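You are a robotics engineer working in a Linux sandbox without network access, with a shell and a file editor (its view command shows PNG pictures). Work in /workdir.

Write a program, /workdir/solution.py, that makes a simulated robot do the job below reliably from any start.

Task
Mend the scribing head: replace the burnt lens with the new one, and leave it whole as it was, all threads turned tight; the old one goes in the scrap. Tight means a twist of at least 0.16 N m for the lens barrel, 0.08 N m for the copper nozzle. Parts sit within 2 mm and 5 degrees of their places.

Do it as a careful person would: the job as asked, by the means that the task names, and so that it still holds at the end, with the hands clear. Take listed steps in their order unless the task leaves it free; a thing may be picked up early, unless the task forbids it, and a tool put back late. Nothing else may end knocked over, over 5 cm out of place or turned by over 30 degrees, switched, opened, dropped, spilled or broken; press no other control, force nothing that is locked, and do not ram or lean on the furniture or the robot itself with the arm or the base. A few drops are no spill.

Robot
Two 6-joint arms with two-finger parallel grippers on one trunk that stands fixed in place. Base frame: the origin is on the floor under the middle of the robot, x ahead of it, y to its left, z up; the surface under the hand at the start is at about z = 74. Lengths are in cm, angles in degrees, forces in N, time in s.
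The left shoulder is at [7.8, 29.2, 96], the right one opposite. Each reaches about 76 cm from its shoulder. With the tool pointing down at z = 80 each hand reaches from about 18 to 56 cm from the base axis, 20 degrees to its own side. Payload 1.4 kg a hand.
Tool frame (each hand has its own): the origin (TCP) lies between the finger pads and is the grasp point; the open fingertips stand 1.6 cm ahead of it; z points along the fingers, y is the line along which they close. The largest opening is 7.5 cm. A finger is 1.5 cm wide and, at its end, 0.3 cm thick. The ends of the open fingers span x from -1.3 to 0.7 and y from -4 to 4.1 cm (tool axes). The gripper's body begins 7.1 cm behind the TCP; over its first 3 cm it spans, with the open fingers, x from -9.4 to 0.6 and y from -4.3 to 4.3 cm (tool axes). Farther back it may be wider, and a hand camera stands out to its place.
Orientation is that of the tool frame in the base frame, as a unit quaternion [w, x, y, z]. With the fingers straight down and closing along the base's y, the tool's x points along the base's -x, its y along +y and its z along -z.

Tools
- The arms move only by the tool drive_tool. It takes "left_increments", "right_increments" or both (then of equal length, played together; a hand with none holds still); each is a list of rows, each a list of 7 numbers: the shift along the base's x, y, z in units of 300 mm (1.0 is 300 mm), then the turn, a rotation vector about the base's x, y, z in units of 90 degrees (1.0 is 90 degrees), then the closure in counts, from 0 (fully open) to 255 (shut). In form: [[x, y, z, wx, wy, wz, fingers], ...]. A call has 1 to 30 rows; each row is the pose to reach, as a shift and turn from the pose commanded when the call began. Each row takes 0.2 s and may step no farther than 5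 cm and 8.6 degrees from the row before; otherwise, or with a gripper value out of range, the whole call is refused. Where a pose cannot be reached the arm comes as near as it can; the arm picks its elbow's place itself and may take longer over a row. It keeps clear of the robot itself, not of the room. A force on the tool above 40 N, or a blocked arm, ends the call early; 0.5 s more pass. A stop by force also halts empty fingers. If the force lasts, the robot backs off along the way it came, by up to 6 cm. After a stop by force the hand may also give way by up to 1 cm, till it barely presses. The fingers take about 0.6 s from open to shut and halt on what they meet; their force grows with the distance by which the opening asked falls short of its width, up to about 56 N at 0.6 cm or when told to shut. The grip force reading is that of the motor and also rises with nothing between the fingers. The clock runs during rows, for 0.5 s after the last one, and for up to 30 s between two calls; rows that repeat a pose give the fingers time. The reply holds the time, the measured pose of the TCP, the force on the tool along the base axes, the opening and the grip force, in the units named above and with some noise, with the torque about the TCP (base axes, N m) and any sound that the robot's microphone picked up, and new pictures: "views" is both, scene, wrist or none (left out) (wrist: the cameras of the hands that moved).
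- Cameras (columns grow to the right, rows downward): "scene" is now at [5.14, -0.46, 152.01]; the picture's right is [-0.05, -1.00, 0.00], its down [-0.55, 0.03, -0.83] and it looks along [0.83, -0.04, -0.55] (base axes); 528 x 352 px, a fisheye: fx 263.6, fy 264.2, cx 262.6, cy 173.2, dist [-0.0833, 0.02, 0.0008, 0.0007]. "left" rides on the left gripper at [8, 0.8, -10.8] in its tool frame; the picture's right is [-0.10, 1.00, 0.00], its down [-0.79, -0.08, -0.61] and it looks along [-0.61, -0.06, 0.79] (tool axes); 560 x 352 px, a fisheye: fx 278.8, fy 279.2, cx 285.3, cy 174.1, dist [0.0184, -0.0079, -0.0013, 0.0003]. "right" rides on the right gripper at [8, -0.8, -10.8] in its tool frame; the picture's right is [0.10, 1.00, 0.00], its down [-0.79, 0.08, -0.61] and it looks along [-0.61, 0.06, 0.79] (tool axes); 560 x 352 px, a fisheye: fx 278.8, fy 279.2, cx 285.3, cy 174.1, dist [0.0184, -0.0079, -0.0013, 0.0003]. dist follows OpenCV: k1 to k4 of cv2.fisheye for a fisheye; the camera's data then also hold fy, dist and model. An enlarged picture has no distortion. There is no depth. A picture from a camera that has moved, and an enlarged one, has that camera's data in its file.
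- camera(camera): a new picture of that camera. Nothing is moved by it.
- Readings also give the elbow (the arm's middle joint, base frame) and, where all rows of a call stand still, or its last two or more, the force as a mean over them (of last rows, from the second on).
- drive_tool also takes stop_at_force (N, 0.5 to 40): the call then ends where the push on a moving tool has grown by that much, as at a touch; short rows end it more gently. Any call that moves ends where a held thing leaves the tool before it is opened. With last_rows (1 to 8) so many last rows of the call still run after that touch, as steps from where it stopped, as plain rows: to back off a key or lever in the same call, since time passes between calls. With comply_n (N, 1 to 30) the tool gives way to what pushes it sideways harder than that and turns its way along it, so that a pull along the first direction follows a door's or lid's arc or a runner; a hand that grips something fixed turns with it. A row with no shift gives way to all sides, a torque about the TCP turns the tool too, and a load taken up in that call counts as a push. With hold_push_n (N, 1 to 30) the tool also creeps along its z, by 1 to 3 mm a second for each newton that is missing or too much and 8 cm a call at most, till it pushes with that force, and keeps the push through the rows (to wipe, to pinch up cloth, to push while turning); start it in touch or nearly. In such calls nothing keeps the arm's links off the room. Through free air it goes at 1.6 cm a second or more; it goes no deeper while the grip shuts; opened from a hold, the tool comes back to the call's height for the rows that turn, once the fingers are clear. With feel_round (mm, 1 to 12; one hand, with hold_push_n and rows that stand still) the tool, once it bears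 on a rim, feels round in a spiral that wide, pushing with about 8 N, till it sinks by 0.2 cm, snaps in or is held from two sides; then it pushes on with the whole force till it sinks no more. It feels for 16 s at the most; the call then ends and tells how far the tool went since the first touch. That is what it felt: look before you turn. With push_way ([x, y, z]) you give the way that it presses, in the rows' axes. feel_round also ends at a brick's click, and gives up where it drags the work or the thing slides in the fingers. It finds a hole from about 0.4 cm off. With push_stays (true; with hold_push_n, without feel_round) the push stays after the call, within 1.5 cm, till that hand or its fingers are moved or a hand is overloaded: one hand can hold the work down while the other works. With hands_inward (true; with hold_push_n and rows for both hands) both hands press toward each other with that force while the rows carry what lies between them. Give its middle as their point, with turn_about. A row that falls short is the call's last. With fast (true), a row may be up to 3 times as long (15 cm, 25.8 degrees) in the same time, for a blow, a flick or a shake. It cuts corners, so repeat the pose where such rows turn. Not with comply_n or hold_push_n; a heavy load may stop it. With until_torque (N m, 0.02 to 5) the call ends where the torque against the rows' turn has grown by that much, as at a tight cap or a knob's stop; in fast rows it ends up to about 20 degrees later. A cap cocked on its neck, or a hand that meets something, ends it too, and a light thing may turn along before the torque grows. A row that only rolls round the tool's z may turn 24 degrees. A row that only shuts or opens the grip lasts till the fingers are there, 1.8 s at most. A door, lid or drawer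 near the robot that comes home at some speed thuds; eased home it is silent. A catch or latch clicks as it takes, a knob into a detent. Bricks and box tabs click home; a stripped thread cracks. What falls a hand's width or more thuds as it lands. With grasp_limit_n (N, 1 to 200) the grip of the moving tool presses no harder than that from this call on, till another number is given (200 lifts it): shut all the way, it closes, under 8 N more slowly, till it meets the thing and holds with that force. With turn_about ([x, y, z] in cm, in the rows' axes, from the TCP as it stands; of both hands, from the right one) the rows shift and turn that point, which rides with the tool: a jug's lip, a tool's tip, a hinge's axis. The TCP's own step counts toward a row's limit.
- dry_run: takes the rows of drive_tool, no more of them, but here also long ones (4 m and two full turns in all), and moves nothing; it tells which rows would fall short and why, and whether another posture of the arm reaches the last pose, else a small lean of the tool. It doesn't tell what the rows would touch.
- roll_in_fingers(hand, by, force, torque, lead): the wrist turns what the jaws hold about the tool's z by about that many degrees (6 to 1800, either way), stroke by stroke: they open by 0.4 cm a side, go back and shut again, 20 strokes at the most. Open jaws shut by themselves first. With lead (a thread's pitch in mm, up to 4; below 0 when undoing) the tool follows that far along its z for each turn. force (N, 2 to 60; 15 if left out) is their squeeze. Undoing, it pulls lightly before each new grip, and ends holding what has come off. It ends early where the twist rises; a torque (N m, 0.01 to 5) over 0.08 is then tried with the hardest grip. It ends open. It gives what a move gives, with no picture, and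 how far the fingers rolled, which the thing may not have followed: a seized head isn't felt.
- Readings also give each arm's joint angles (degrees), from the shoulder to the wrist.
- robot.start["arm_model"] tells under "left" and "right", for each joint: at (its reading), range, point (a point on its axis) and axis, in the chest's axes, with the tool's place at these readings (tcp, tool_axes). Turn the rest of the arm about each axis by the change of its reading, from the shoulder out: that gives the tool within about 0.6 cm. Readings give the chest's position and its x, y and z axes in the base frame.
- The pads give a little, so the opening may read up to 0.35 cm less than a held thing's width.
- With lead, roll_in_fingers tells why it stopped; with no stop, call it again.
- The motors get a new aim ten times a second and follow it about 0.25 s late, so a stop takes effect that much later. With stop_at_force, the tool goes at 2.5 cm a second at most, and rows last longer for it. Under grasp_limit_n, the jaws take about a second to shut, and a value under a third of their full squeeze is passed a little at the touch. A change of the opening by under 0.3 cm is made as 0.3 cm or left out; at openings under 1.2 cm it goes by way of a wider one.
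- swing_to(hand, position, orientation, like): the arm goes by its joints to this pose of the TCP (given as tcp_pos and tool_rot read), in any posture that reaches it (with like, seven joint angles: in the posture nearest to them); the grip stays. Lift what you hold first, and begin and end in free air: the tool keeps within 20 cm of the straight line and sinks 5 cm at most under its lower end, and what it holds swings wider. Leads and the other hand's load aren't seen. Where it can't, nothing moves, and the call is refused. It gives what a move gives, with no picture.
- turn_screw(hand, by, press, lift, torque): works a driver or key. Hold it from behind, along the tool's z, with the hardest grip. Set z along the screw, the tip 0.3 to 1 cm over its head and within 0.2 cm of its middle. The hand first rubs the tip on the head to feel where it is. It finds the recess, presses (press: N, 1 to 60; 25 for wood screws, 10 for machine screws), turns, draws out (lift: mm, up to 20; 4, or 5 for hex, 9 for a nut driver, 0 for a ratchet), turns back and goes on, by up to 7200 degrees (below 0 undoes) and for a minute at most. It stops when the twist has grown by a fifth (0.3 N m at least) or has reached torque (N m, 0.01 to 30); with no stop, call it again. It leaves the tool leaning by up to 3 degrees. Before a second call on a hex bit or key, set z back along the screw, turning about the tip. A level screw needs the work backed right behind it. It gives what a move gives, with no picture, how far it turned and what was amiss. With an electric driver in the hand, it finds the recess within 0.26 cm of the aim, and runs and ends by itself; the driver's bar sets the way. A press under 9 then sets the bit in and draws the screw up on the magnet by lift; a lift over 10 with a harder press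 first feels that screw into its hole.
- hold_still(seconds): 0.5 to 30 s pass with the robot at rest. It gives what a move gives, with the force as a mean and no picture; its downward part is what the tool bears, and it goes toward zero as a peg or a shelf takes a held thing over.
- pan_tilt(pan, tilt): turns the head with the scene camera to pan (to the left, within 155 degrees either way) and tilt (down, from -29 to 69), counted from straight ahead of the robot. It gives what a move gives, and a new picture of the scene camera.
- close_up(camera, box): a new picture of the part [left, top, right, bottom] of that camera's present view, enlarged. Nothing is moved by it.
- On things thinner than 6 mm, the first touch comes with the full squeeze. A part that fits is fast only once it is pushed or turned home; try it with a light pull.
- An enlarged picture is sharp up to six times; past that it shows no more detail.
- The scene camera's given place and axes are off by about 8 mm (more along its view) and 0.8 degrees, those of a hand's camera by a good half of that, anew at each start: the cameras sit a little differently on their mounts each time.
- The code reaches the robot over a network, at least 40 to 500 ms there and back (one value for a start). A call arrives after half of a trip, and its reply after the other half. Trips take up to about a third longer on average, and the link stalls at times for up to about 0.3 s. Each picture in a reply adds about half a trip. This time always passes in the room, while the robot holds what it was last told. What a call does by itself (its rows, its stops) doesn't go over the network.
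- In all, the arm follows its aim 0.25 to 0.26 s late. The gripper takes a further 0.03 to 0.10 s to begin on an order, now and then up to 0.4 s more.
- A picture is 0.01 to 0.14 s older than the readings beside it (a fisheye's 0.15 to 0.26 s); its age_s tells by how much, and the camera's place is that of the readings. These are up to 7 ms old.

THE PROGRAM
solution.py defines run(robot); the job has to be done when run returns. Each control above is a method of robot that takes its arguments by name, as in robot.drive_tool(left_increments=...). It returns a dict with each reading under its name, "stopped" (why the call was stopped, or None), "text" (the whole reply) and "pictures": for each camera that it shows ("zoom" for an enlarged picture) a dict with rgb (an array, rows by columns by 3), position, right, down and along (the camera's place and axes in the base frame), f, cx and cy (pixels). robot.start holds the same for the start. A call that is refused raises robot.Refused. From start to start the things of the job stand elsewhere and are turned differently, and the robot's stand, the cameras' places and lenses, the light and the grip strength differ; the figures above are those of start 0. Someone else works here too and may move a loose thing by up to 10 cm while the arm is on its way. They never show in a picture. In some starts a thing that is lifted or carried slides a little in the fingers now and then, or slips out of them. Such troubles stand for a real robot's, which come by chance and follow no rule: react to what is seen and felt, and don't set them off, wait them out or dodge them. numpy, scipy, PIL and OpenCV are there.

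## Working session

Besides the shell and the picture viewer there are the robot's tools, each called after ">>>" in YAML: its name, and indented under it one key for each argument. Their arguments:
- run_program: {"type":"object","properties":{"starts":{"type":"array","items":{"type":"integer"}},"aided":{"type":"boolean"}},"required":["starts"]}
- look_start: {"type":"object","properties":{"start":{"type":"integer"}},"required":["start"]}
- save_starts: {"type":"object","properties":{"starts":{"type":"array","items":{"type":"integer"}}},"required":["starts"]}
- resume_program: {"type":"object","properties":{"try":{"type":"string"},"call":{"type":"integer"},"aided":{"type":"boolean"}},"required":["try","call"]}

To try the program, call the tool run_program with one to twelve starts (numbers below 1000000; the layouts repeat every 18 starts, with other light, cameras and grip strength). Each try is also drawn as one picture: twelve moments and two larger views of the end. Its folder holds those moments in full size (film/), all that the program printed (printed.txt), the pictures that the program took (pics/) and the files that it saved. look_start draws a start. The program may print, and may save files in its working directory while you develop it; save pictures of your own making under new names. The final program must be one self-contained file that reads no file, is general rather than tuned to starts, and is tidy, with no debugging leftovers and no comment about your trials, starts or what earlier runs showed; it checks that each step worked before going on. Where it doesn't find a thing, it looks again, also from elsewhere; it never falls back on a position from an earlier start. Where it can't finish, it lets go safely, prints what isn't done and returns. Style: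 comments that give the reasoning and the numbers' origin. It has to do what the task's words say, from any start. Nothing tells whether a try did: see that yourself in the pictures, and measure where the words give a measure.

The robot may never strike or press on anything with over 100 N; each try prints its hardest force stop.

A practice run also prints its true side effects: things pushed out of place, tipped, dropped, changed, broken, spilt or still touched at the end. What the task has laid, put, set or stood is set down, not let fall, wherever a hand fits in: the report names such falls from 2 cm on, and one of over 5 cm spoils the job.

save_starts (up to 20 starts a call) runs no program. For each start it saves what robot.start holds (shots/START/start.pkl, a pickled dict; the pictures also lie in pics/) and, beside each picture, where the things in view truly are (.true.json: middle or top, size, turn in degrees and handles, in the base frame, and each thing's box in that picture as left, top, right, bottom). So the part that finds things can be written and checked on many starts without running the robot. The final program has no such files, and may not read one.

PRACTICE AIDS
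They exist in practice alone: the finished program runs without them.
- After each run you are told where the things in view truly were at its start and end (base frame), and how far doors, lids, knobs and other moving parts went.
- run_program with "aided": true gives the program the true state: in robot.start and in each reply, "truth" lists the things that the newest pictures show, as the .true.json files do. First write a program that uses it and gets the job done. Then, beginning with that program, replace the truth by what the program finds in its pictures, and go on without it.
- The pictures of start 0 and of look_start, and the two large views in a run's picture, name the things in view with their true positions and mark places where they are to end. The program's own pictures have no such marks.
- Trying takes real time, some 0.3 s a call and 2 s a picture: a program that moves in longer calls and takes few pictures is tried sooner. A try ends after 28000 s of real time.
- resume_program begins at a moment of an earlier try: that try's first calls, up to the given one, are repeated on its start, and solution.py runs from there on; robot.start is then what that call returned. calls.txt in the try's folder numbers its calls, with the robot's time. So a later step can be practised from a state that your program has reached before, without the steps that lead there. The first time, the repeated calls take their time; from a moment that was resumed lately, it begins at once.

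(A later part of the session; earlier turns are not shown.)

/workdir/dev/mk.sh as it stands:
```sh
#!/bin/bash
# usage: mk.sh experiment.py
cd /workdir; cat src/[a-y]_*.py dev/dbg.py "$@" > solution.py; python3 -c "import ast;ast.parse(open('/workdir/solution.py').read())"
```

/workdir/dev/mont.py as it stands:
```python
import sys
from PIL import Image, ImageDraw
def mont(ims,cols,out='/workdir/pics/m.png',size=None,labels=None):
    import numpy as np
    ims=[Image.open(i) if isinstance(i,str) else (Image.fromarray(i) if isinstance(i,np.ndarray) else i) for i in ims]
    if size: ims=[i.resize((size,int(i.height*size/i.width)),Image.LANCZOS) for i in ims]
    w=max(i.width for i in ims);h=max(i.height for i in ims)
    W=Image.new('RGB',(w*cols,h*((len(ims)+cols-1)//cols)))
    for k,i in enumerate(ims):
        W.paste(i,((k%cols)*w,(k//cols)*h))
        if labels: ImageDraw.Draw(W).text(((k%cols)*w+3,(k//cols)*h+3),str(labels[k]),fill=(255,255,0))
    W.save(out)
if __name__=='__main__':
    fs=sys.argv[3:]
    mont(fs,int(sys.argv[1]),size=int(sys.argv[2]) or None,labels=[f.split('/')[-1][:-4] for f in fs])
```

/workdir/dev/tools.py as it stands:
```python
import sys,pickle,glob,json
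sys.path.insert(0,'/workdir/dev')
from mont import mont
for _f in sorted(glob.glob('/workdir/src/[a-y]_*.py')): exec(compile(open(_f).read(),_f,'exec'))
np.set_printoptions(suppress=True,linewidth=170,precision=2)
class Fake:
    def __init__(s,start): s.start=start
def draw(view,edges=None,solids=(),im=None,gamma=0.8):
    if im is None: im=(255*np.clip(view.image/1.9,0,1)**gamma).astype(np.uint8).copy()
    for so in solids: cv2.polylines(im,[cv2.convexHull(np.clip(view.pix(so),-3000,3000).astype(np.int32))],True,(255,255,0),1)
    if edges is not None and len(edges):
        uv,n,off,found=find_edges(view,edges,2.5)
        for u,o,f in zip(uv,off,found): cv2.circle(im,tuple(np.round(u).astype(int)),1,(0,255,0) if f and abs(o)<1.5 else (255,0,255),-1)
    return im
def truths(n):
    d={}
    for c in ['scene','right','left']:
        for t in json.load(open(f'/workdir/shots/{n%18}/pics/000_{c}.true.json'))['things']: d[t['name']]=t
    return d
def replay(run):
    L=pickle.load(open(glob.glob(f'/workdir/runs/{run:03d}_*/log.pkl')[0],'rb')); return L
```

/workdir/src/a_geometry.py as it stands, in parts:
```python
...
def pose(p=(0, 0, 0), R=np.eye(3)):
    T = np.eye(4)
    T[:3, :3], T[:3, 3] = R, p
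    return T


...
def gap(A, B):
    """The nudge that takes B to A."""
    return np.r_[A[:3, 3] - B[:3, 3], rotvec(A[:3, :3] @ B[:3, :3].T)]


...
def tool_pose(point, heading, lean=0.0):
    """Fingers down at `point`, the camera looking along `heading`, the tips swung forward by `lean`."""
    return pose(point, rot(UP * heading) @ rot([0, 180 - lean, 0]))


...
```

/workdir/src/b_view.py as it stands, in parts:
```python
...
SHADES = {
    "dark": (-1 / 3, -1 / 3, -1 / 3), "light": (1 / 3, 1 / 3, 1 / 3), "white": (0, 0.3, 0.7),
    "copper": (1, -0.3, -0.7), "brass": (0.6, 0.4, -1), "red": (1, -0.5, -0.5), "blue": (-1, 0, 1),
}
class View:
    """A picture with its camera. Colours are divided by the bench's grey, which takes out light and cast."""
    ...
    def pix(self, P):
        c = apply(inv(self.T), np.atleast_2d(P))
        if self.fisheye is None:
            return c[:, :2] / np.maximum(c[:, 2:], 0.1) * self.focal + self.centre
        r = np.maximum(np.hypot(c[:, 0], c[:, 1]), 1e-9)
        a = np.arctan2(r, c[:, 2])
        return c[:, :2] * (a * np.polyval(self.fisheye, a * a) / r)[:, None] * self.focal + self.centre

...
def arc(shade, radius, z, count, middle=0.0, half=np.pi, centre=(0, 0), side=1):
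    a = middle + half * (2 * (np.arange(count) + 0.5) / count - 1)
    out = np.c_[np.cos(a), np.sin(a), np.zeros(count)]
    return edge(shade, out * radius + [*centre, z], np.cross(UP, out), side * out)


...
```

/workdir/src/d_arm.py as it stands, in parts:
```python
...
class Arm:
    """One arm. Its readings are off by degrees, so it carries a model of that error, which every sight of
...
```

```bash
cd /workdir/dev; cat >> tools.py <<'E'
def survey_log(lay):
    n=lay+18
    return pickle.load(open(sorted(glob.glob(f'/workdir/runs/01[34]_start{n}/log.pkl'))[-1],'rb'))
def all_truth(L):
    d={}
    for _,_,r in L:
        for t in r.get('truth',[]) or []: d[t['name']]=t
    return d
E
cat > s3.py <<'E'
from tools import *
ims=[]
for lay in range(18):
    L=survey_log(lay)
    v=View([r for n,k,r in L if n=='pan_tilt'][0]['pictures']['scene'])
    # top view
    xs=np.arange(85,10,-0.25); ys=np.arange(60,-60,-0.25)
    X,Y=np.meshgrid(xs,ys,indexing='ij'); uv=v.pix(np.c_[X.ravel(),Y.ravel(),np.full(X.size,74)]).astype(np.float32).reshape(*X.shape,2)
    ims.append(cv2.remap((255*np.clip(v.image/2.0,0,1)**.8).astype(np.uint8),uv[...,0],uv[...,1],cv2.INTER_CUBIC))
mont(ims,4,labels=range(18))
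E
python3 s3.py
```

```text
(no output)
```

View /workdir/pics/m.png

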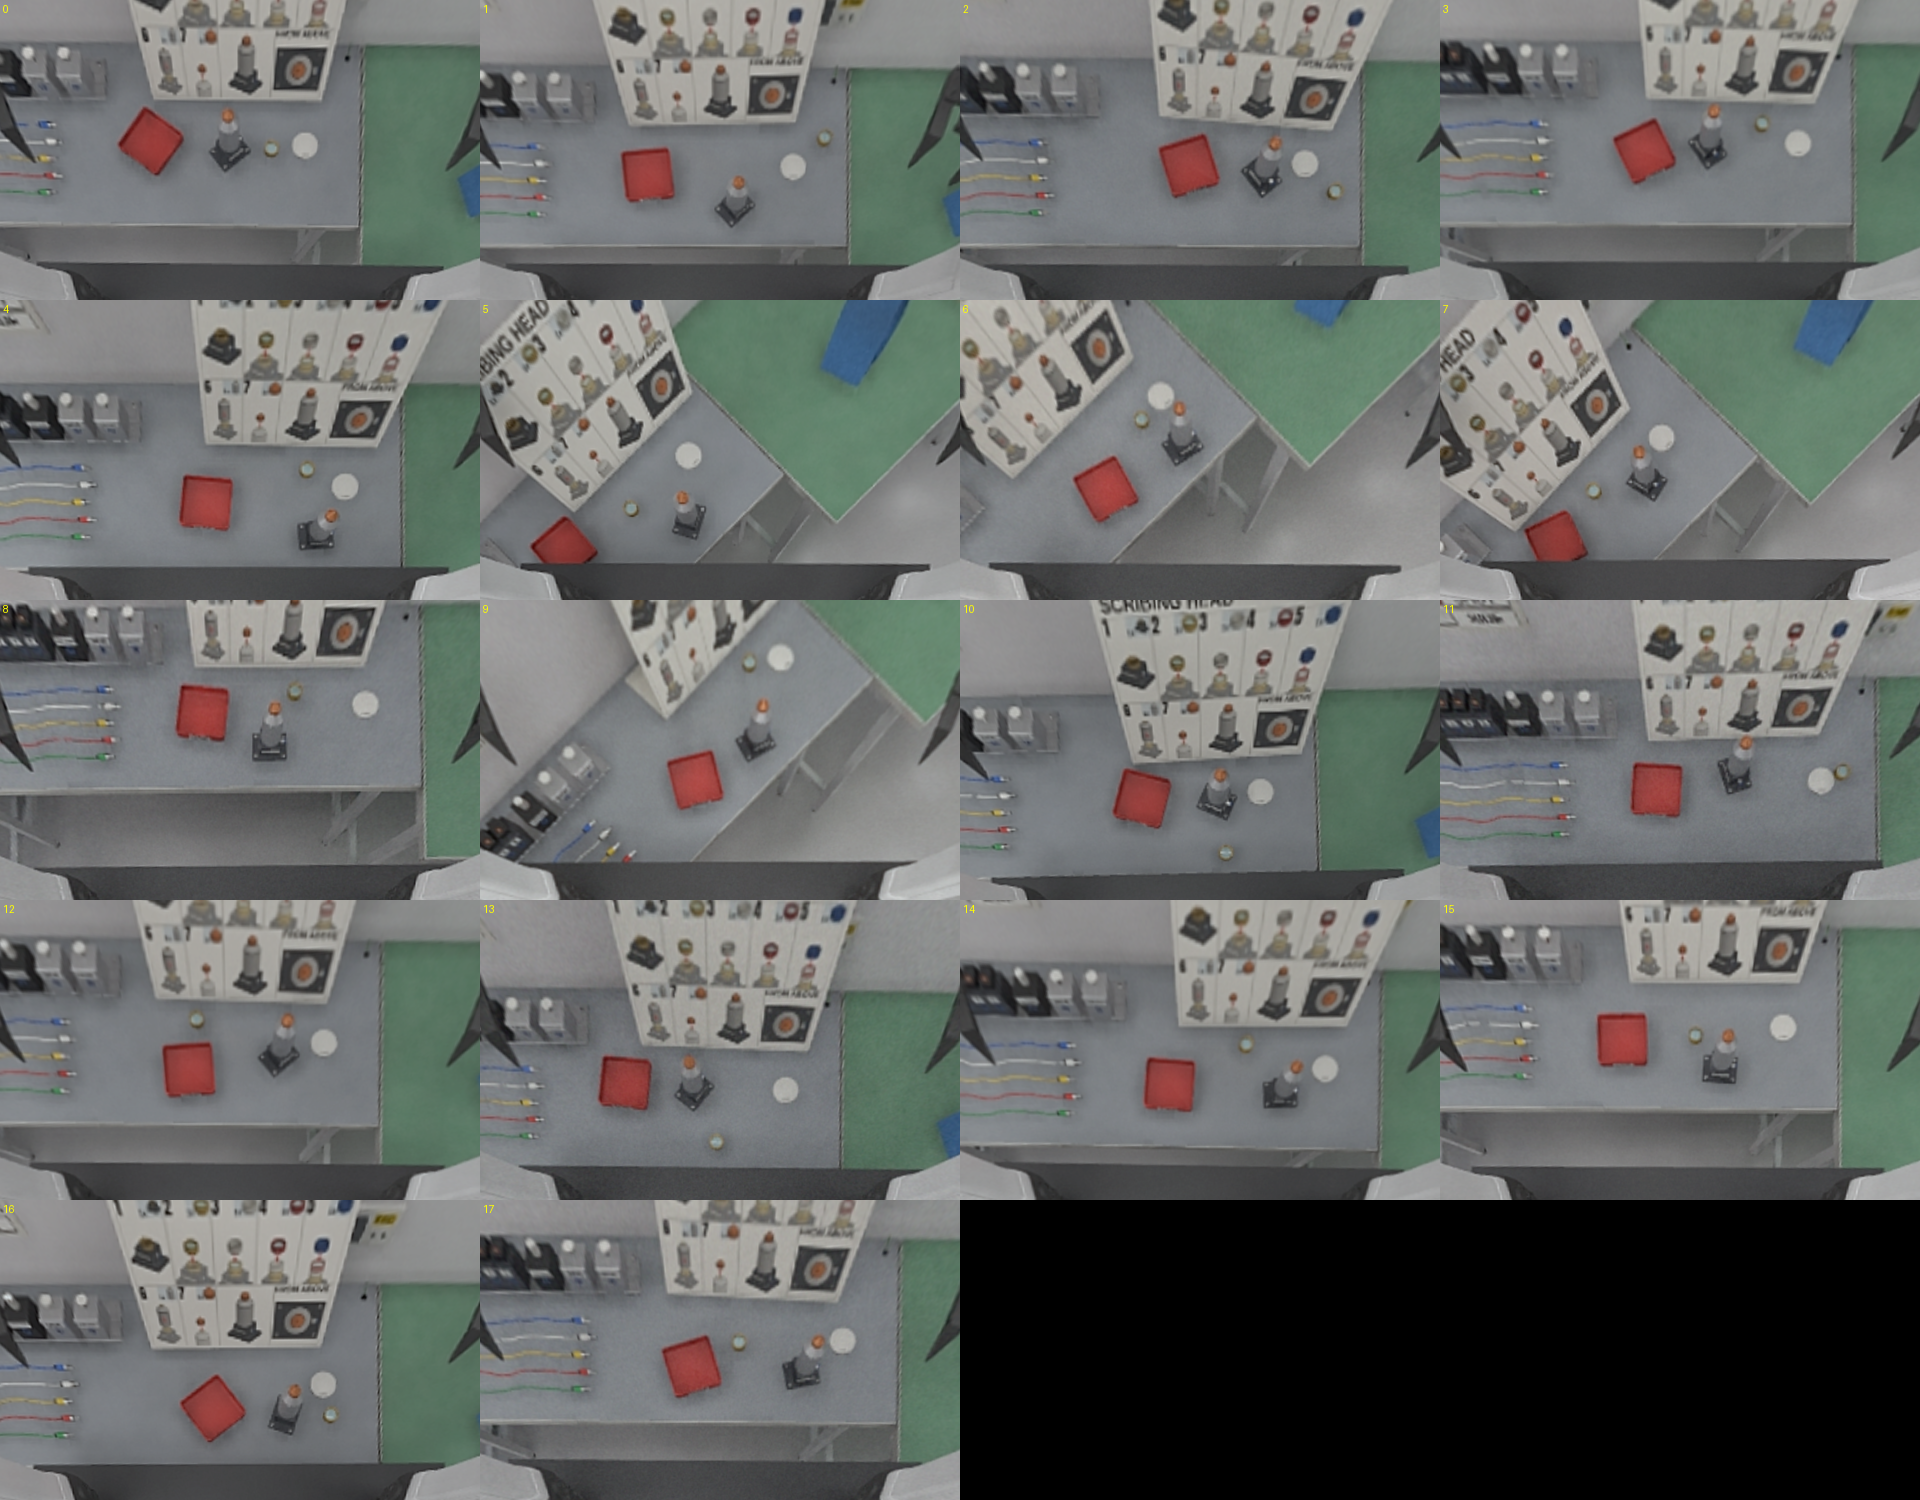

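```bash
cd /workdir; cat > dev/e9.py <<'E'
def run(robot):
    arm=Arm(robot,'right')
    def dry(poses):
        rows=[[*map(float, gap(T, arm.command) / [30, 30, 30, 90, 90, 90]), 0] for T in poses]
        r=robot.dry_run(right_increments=rows); return r
    out=open('dry.txt','w')
    for hd,lean,x,y in ((0,15,28,-20),(0,15,26,-20),(0,15,24,-20),(0,15,22,-20),(90,15,22,-7),(90,15,20,-7),(90,15,18,-7),(90,15,13,-7),(0,15,24,-40),(-90,15,13,-50)):
        r=dry([grip_pose(np.array([x,y,z]),hd,lean) for z in range(98,74,-1)])
        print(hd,lean,x,y,r['text'],file=out)
    print(list(r.keys()))
def grip_pose(P,hd,lean): return tool_pose(P,hd,lean)@pose([0.0,0,-1.0])
E
dev/mk.sh dev/e9.py; cd dev; python3 - <<'E'
from tools import *
for lay in range(18):
    t=all_truth(survey_log(lay)); print(lay,t['lens']['tilt'],t['lens']['foot_top_z'],end=' | ')
print(t['lens']); print(t['leaflet'] if 'leaflet' in t else '')
E
```

```text
0 0 [74.0, 75.8] | 1 0 [74.0, 75.8] | 2 0 [74.0, 75.8] | 3 0 [74.0, 75.8] | 4 0 [74.0, 75.8] | 5 0 [74.0, 75.8] | 6 0 [74.0, 75.8] | 7 0 [74.0, 75.8] | 8 0 [74.0, 75.8] | 9 0 [74.0, 75.8] | 10 0 [74.0, 75.8] | 11 0 [74.0, 75.8] | 12 0 [74.0, 75.8] | 13 0 [74.0, 75.8] | 14 0 [74.0, 75.8] | 15 0 [74.0, 75.8] | 16 0 [74.0, 75.8] | 17 0 [74.0, 75.8] | {'name': 'lens', 'centre': [47.5, -5.4, 74.9], 'size': [3.5, 3.5, 1.8], 'yaw': -73.0, 'tilt': 0, 'foot_top_z': [74.0, 75.8]}
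```

>>> run_program:
  starts: [18]
  aided: true

```text
start 18: the program ran to its end; ended at 1 s after 10 calls; force stops 0; side effects: none; picture: runs/015_start18/film.png
truly, at the start (base frame, cm): scribing head middle [46.8, 2.8, 76.6], turned -51.0 degrees; lens middle [47.2, -7.5, 74.9], turned -57.0 degrees; lens barrel middle [46.8, 2.8, 82.7], turned -51.0 degrees; copper nozzle middle [46.8, 2.8, 87.5], turned -51.0 degrees; scrap top [48.6, 22.3, 74.4], turned 54.0 degrees; scrap tray middle [48.6, 22.3, 75.1], turned -126.0 degrees; lens coaster middle [48.5, -16.0, 74.3], turned -90.0 degrees; red hose plug middle [40.3, 46.8, 74.7], turned -180.0 degrees; green hose plug middle [36.1, 48.3, 74.7], turned -180.0 degrees; yellow hose plug middle [44.5, 48.3, 74.7], turned -180.0 degrees; leaflet middle [67.0, 1.0, 88.3], turned -90.0 degrees; white hose plug middle [48.7, 46.8, 74.7], turned -180.0 degrees
truly, at the end (base frame, cm): scribing head middle [46.8, 2.8, 76.6], turned -51.0 degrees; lens middle [47.2, -7.5, 74.9], turned -57.0 degrees; lens barrel middle [46.8, 2.8, 82.7], turned -51.0 degrees; copper nozzle middle [46.8, 2.8, 87.5], turned -51.0 degrees; scrap top [48.6, 22.3, 74.4], turned 54.0 degrees; scrap tray middle [48.6, 22.3, 75.1], turned -126.0 degrees; lens coaster middle [48.5, -16.0, 74.3], turned -90.0 degrees; red hose plug middle [40.3, 46.8, 74.7], turned -180.0 degrees; green hose plug middle [36.1, 48.3, 74.7], turned -180.0 degrees; yellow hose plug middle [44.5, 48.3, 74.7], turned -180.0 degrees; leaflet middle [67.0, 1.0, 88.3], turned -90.0 degrees; white hose plug middle [48.7, 46.8, 74.7], turned -180.0 degrees
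['stopped', 'text', 'right hand would fall short', 'truth', 'pictures']
```

```bash
cd /workdir; cut -c1-700 runs/015_start18/dry.txt | head -60
```

```text
0 15 28 -20 right hand would fall short: row 23, 24 (row 23: the arm would meet the robot's body; short by 0.9 cm and 0.0 degrees; no clear posture reaches the last pose from here; it does with the tool turned by [-10.0, 11.0, -3.0] degrees about the base axes)
0 15 26 -20 right hand would fall short: row 23, 24 (row 23: the arm would meet the robot's body; short by 1.1 cm and 0.0 degrees; no clear posture reaches the last pose from here; it does with the tool turned by [0.0, 15.0, 0.0] degrees about the base axes)
0 15 24 -20 right hand would fall short: row 23, 24 (row 23: the arm would meet the robot's body; short by 1.1 cm and 0.0 degrees; no clear posture reaches the last pose from here; it does with the tool turned by [0.0, 15.0, 0.0] degrees about the base axes)
0 15 22 -20 right hand would fall short: row 21, 22, 23, 24 (row 21: the arm would meet the robot's body; short by 0.4 cm and 0.0 degrees; no clear posture reaches the last pose from here; it does with the tool turned by [0.0, 15.0, 0.0] degrees about the base axes)
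90 15 22 -7 right hand would fall short: row 18, 19, 20, 21, 22, 23, 24 (row 18: the arm would meet the robot's body; short by 0.5 cm and 0.0 degrees; no clear posture reaches the last pose from here; it does with the tool turned by [-11.0, 10.0, 3.0] degrees about the base axes)
90 15 20 -7 right hand would fall short: row 13, 14, 15, 16, 17, 18, 19, 20, 21, 22, 23, 24 (row 13: the arm would meet the robot's body; short by 0.7 cm and 0.0 degrees; no clear posture reaches the last pose from here; it does with the tool turned by [0.0, 29.0, 8.0] degrees about the base axes)
90 15 18 -7 right hand would fall short: row 13, 14, 15, 16, 17, 18, 19, 20, 21, 22, 23, 24 (row 13: the arm would meet the robot's body; short by 0.7 cm and 0.0 degrees; no clear posture reaches the last pose from here)
90 15 13 -7 right hand would fall short: row 13, 14, 15, 16, 17, 18, 19, 20, 21, 22, 23, 24 (row 13: the arm would meet the robot's body; short by 0.7 cm and 0.0 degrees; no clear posture reaches the last pose from here)
0 15 24 -40 right hand would fall short: row 23, 24 (row 23: the arm would meet the robot's body; short by 1.1 cm and 0.0 degrees; no clear posture reaches the last pose from here; it does with the tool turned by [0.0, 15.0, 0.0] degrees about the base axes)
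-90 15 13 -50 right hand would fall short: row 23, 24 (row 23: the arm would meet the robot's body; short by 1.2 cm and 0.0 degrees; no clear posture reaches the last pose from here; it does with the tool turned by [15.0, 0.0, 0.0] degrees about the base axes)
```

```bash
cd /workdir/dev; cat > s4.py <<'E'
from tools import *
ims=[]
for lay in range(0,18,1):
    L=survey_log(lay); t=all_truth(L)
    v=View([r for n,k,r in L if n=='pan_tilt'][0]['pictures']['scene'])
    out=[];row=[]
    for name,sh in (('copper nozzle','copper'),('lens','brass'),('scrap tray','red')):
        u=np.round(v.pix(np.array(t[name]['centre']))[0]).astype(int)
        w=v.image[u[1]-14:u[1]+14,u[0]-14:u[0]+14]; s=w@np.array(SHADES[sh])
        k=np.argsort(-s.ravel())[:25]; out.append(np.median(w.reshape(-1,3)[k],0))
        row.append(cv2.resize((255*np.clip(w/2,0,1)**.8).astype(np.uint8),None,fx=4,fy=4,interpolation=0))
    ims.append(np.hstack(row))
    H=np.array(t['scribing head']['centre']); ring=arc('dark',8,74,40)[:,:3]+[H[0],H[1],0]
    uv=np.round(v.pix(ring)).astype(int)
    if lay%3==0: print(lay,*out,np.median(v.image[uv[:,1],uv[:,0]],0))
mont(ims,4)
E
python3 s4.py; ls ../runs/01[01]_start2/pics | head -60 | tr '\n' ' '
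```

```text
0 [1.06 0.65 0.44] [0.68 0.63 0.51] [1.08 0.33 0.31] [0.77 0.79 0.82]
3 [1.12 0.69 0.46] [0.6  0.57 0.42] [1.12 0.36 0.33] [0.78 0.82 0.84]
6 [1.12 0.69 0.48] [0.76 0.71 0.55] [1.22 0.4  0.38] [0.86 0.87 0.9 ]
9 [1.17 0.75 0.48] [0.72 0.7  0.55] [1.25 0.43 0.4 ] [0.89 0.92 0.94]
12 [1.05 0.66 0.44] [0.73 0.24 0.23] [1.11 0.37 0.34] [0.78 0.81 0.84]
15 [1.05 0.62 0.41] [0.67 0.62 0.5 ] [1.2  0.39 0.36] [0.83 0.86 0.89]
../runs/010_start2/pics: 104_zoom.json 104_zoom.png 106_zoom.json 106_zoom.png 109_zoom.json 109_zoom.png 118_zoom.json 118_zoom.png 119_zoom.json 119_zoom.png 123_zoom.json 123_zoom.png 124_zoom.json 124_zoom.png 127_zoom.json 127_zoom.png 128_zoom.json 128_zoom.png 132_zoom.json 132_zoom.png 133_zoom.json 133_zoom.png  ../runs/011_start2/pics: 105_zoom.json 105_zoom.png 115_zoom.json 115_zoom.png 116_zoom.json 116_zoom.png 119_zoom.json 119_zoom.png 122_zoom.json 122_zoom.png 124_zoom.json 124_zoom.png 125_zoom.json 125_zoom.png 129_zoom.json 129_zoom.png 132_zoom.json 132_zoom.png 134_zoom.json 134_zoom.png 136_zoom.json 136_zoom.png 137_zoom.json 137_zoom.png 142_zoom.json 142_zoom.png 143_zoom.json 143_zoom.png 145_zoom.json 145_zoom.png 151_zoom.json 151_zoom.png 154_zoom.json 154_zoom.png 155_zoom.json 
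```

View /workdir/pics/m.png

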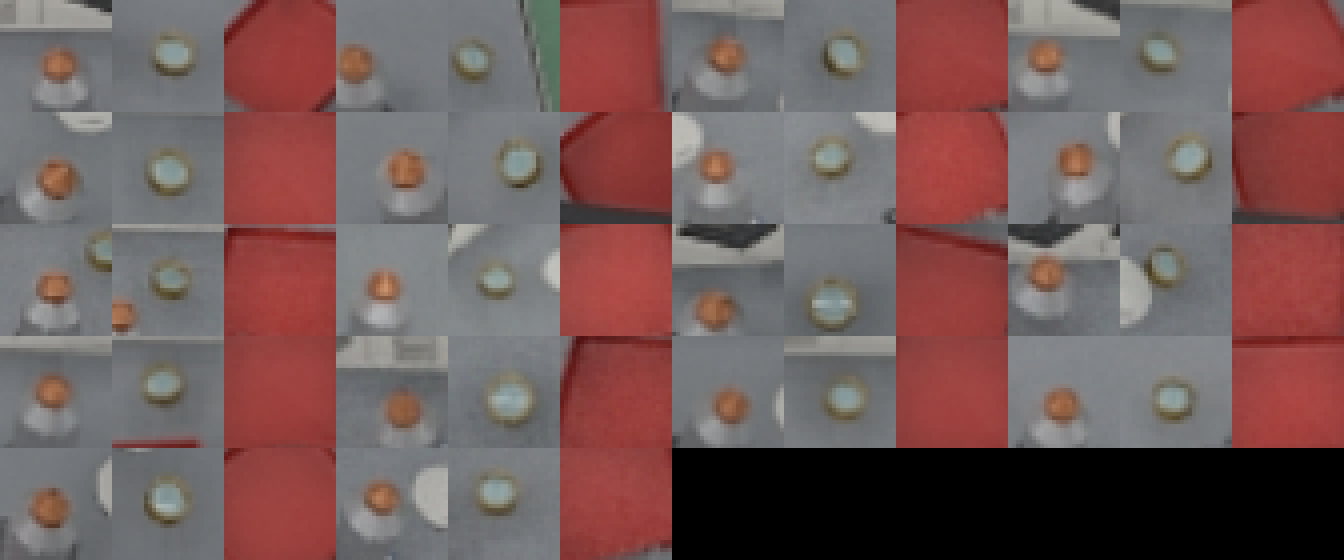

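```bash
cd /workdir; python3 dev/mont.py 5 380 runs/011_start2/pics/{105,115,116,119,122,124,129,132,134,136,137,142,143,145,151,154,155}_zoom.png $(ls runs/009_start2/pics/*_zoom.png | tail -3)
```

```text
(no output)
```

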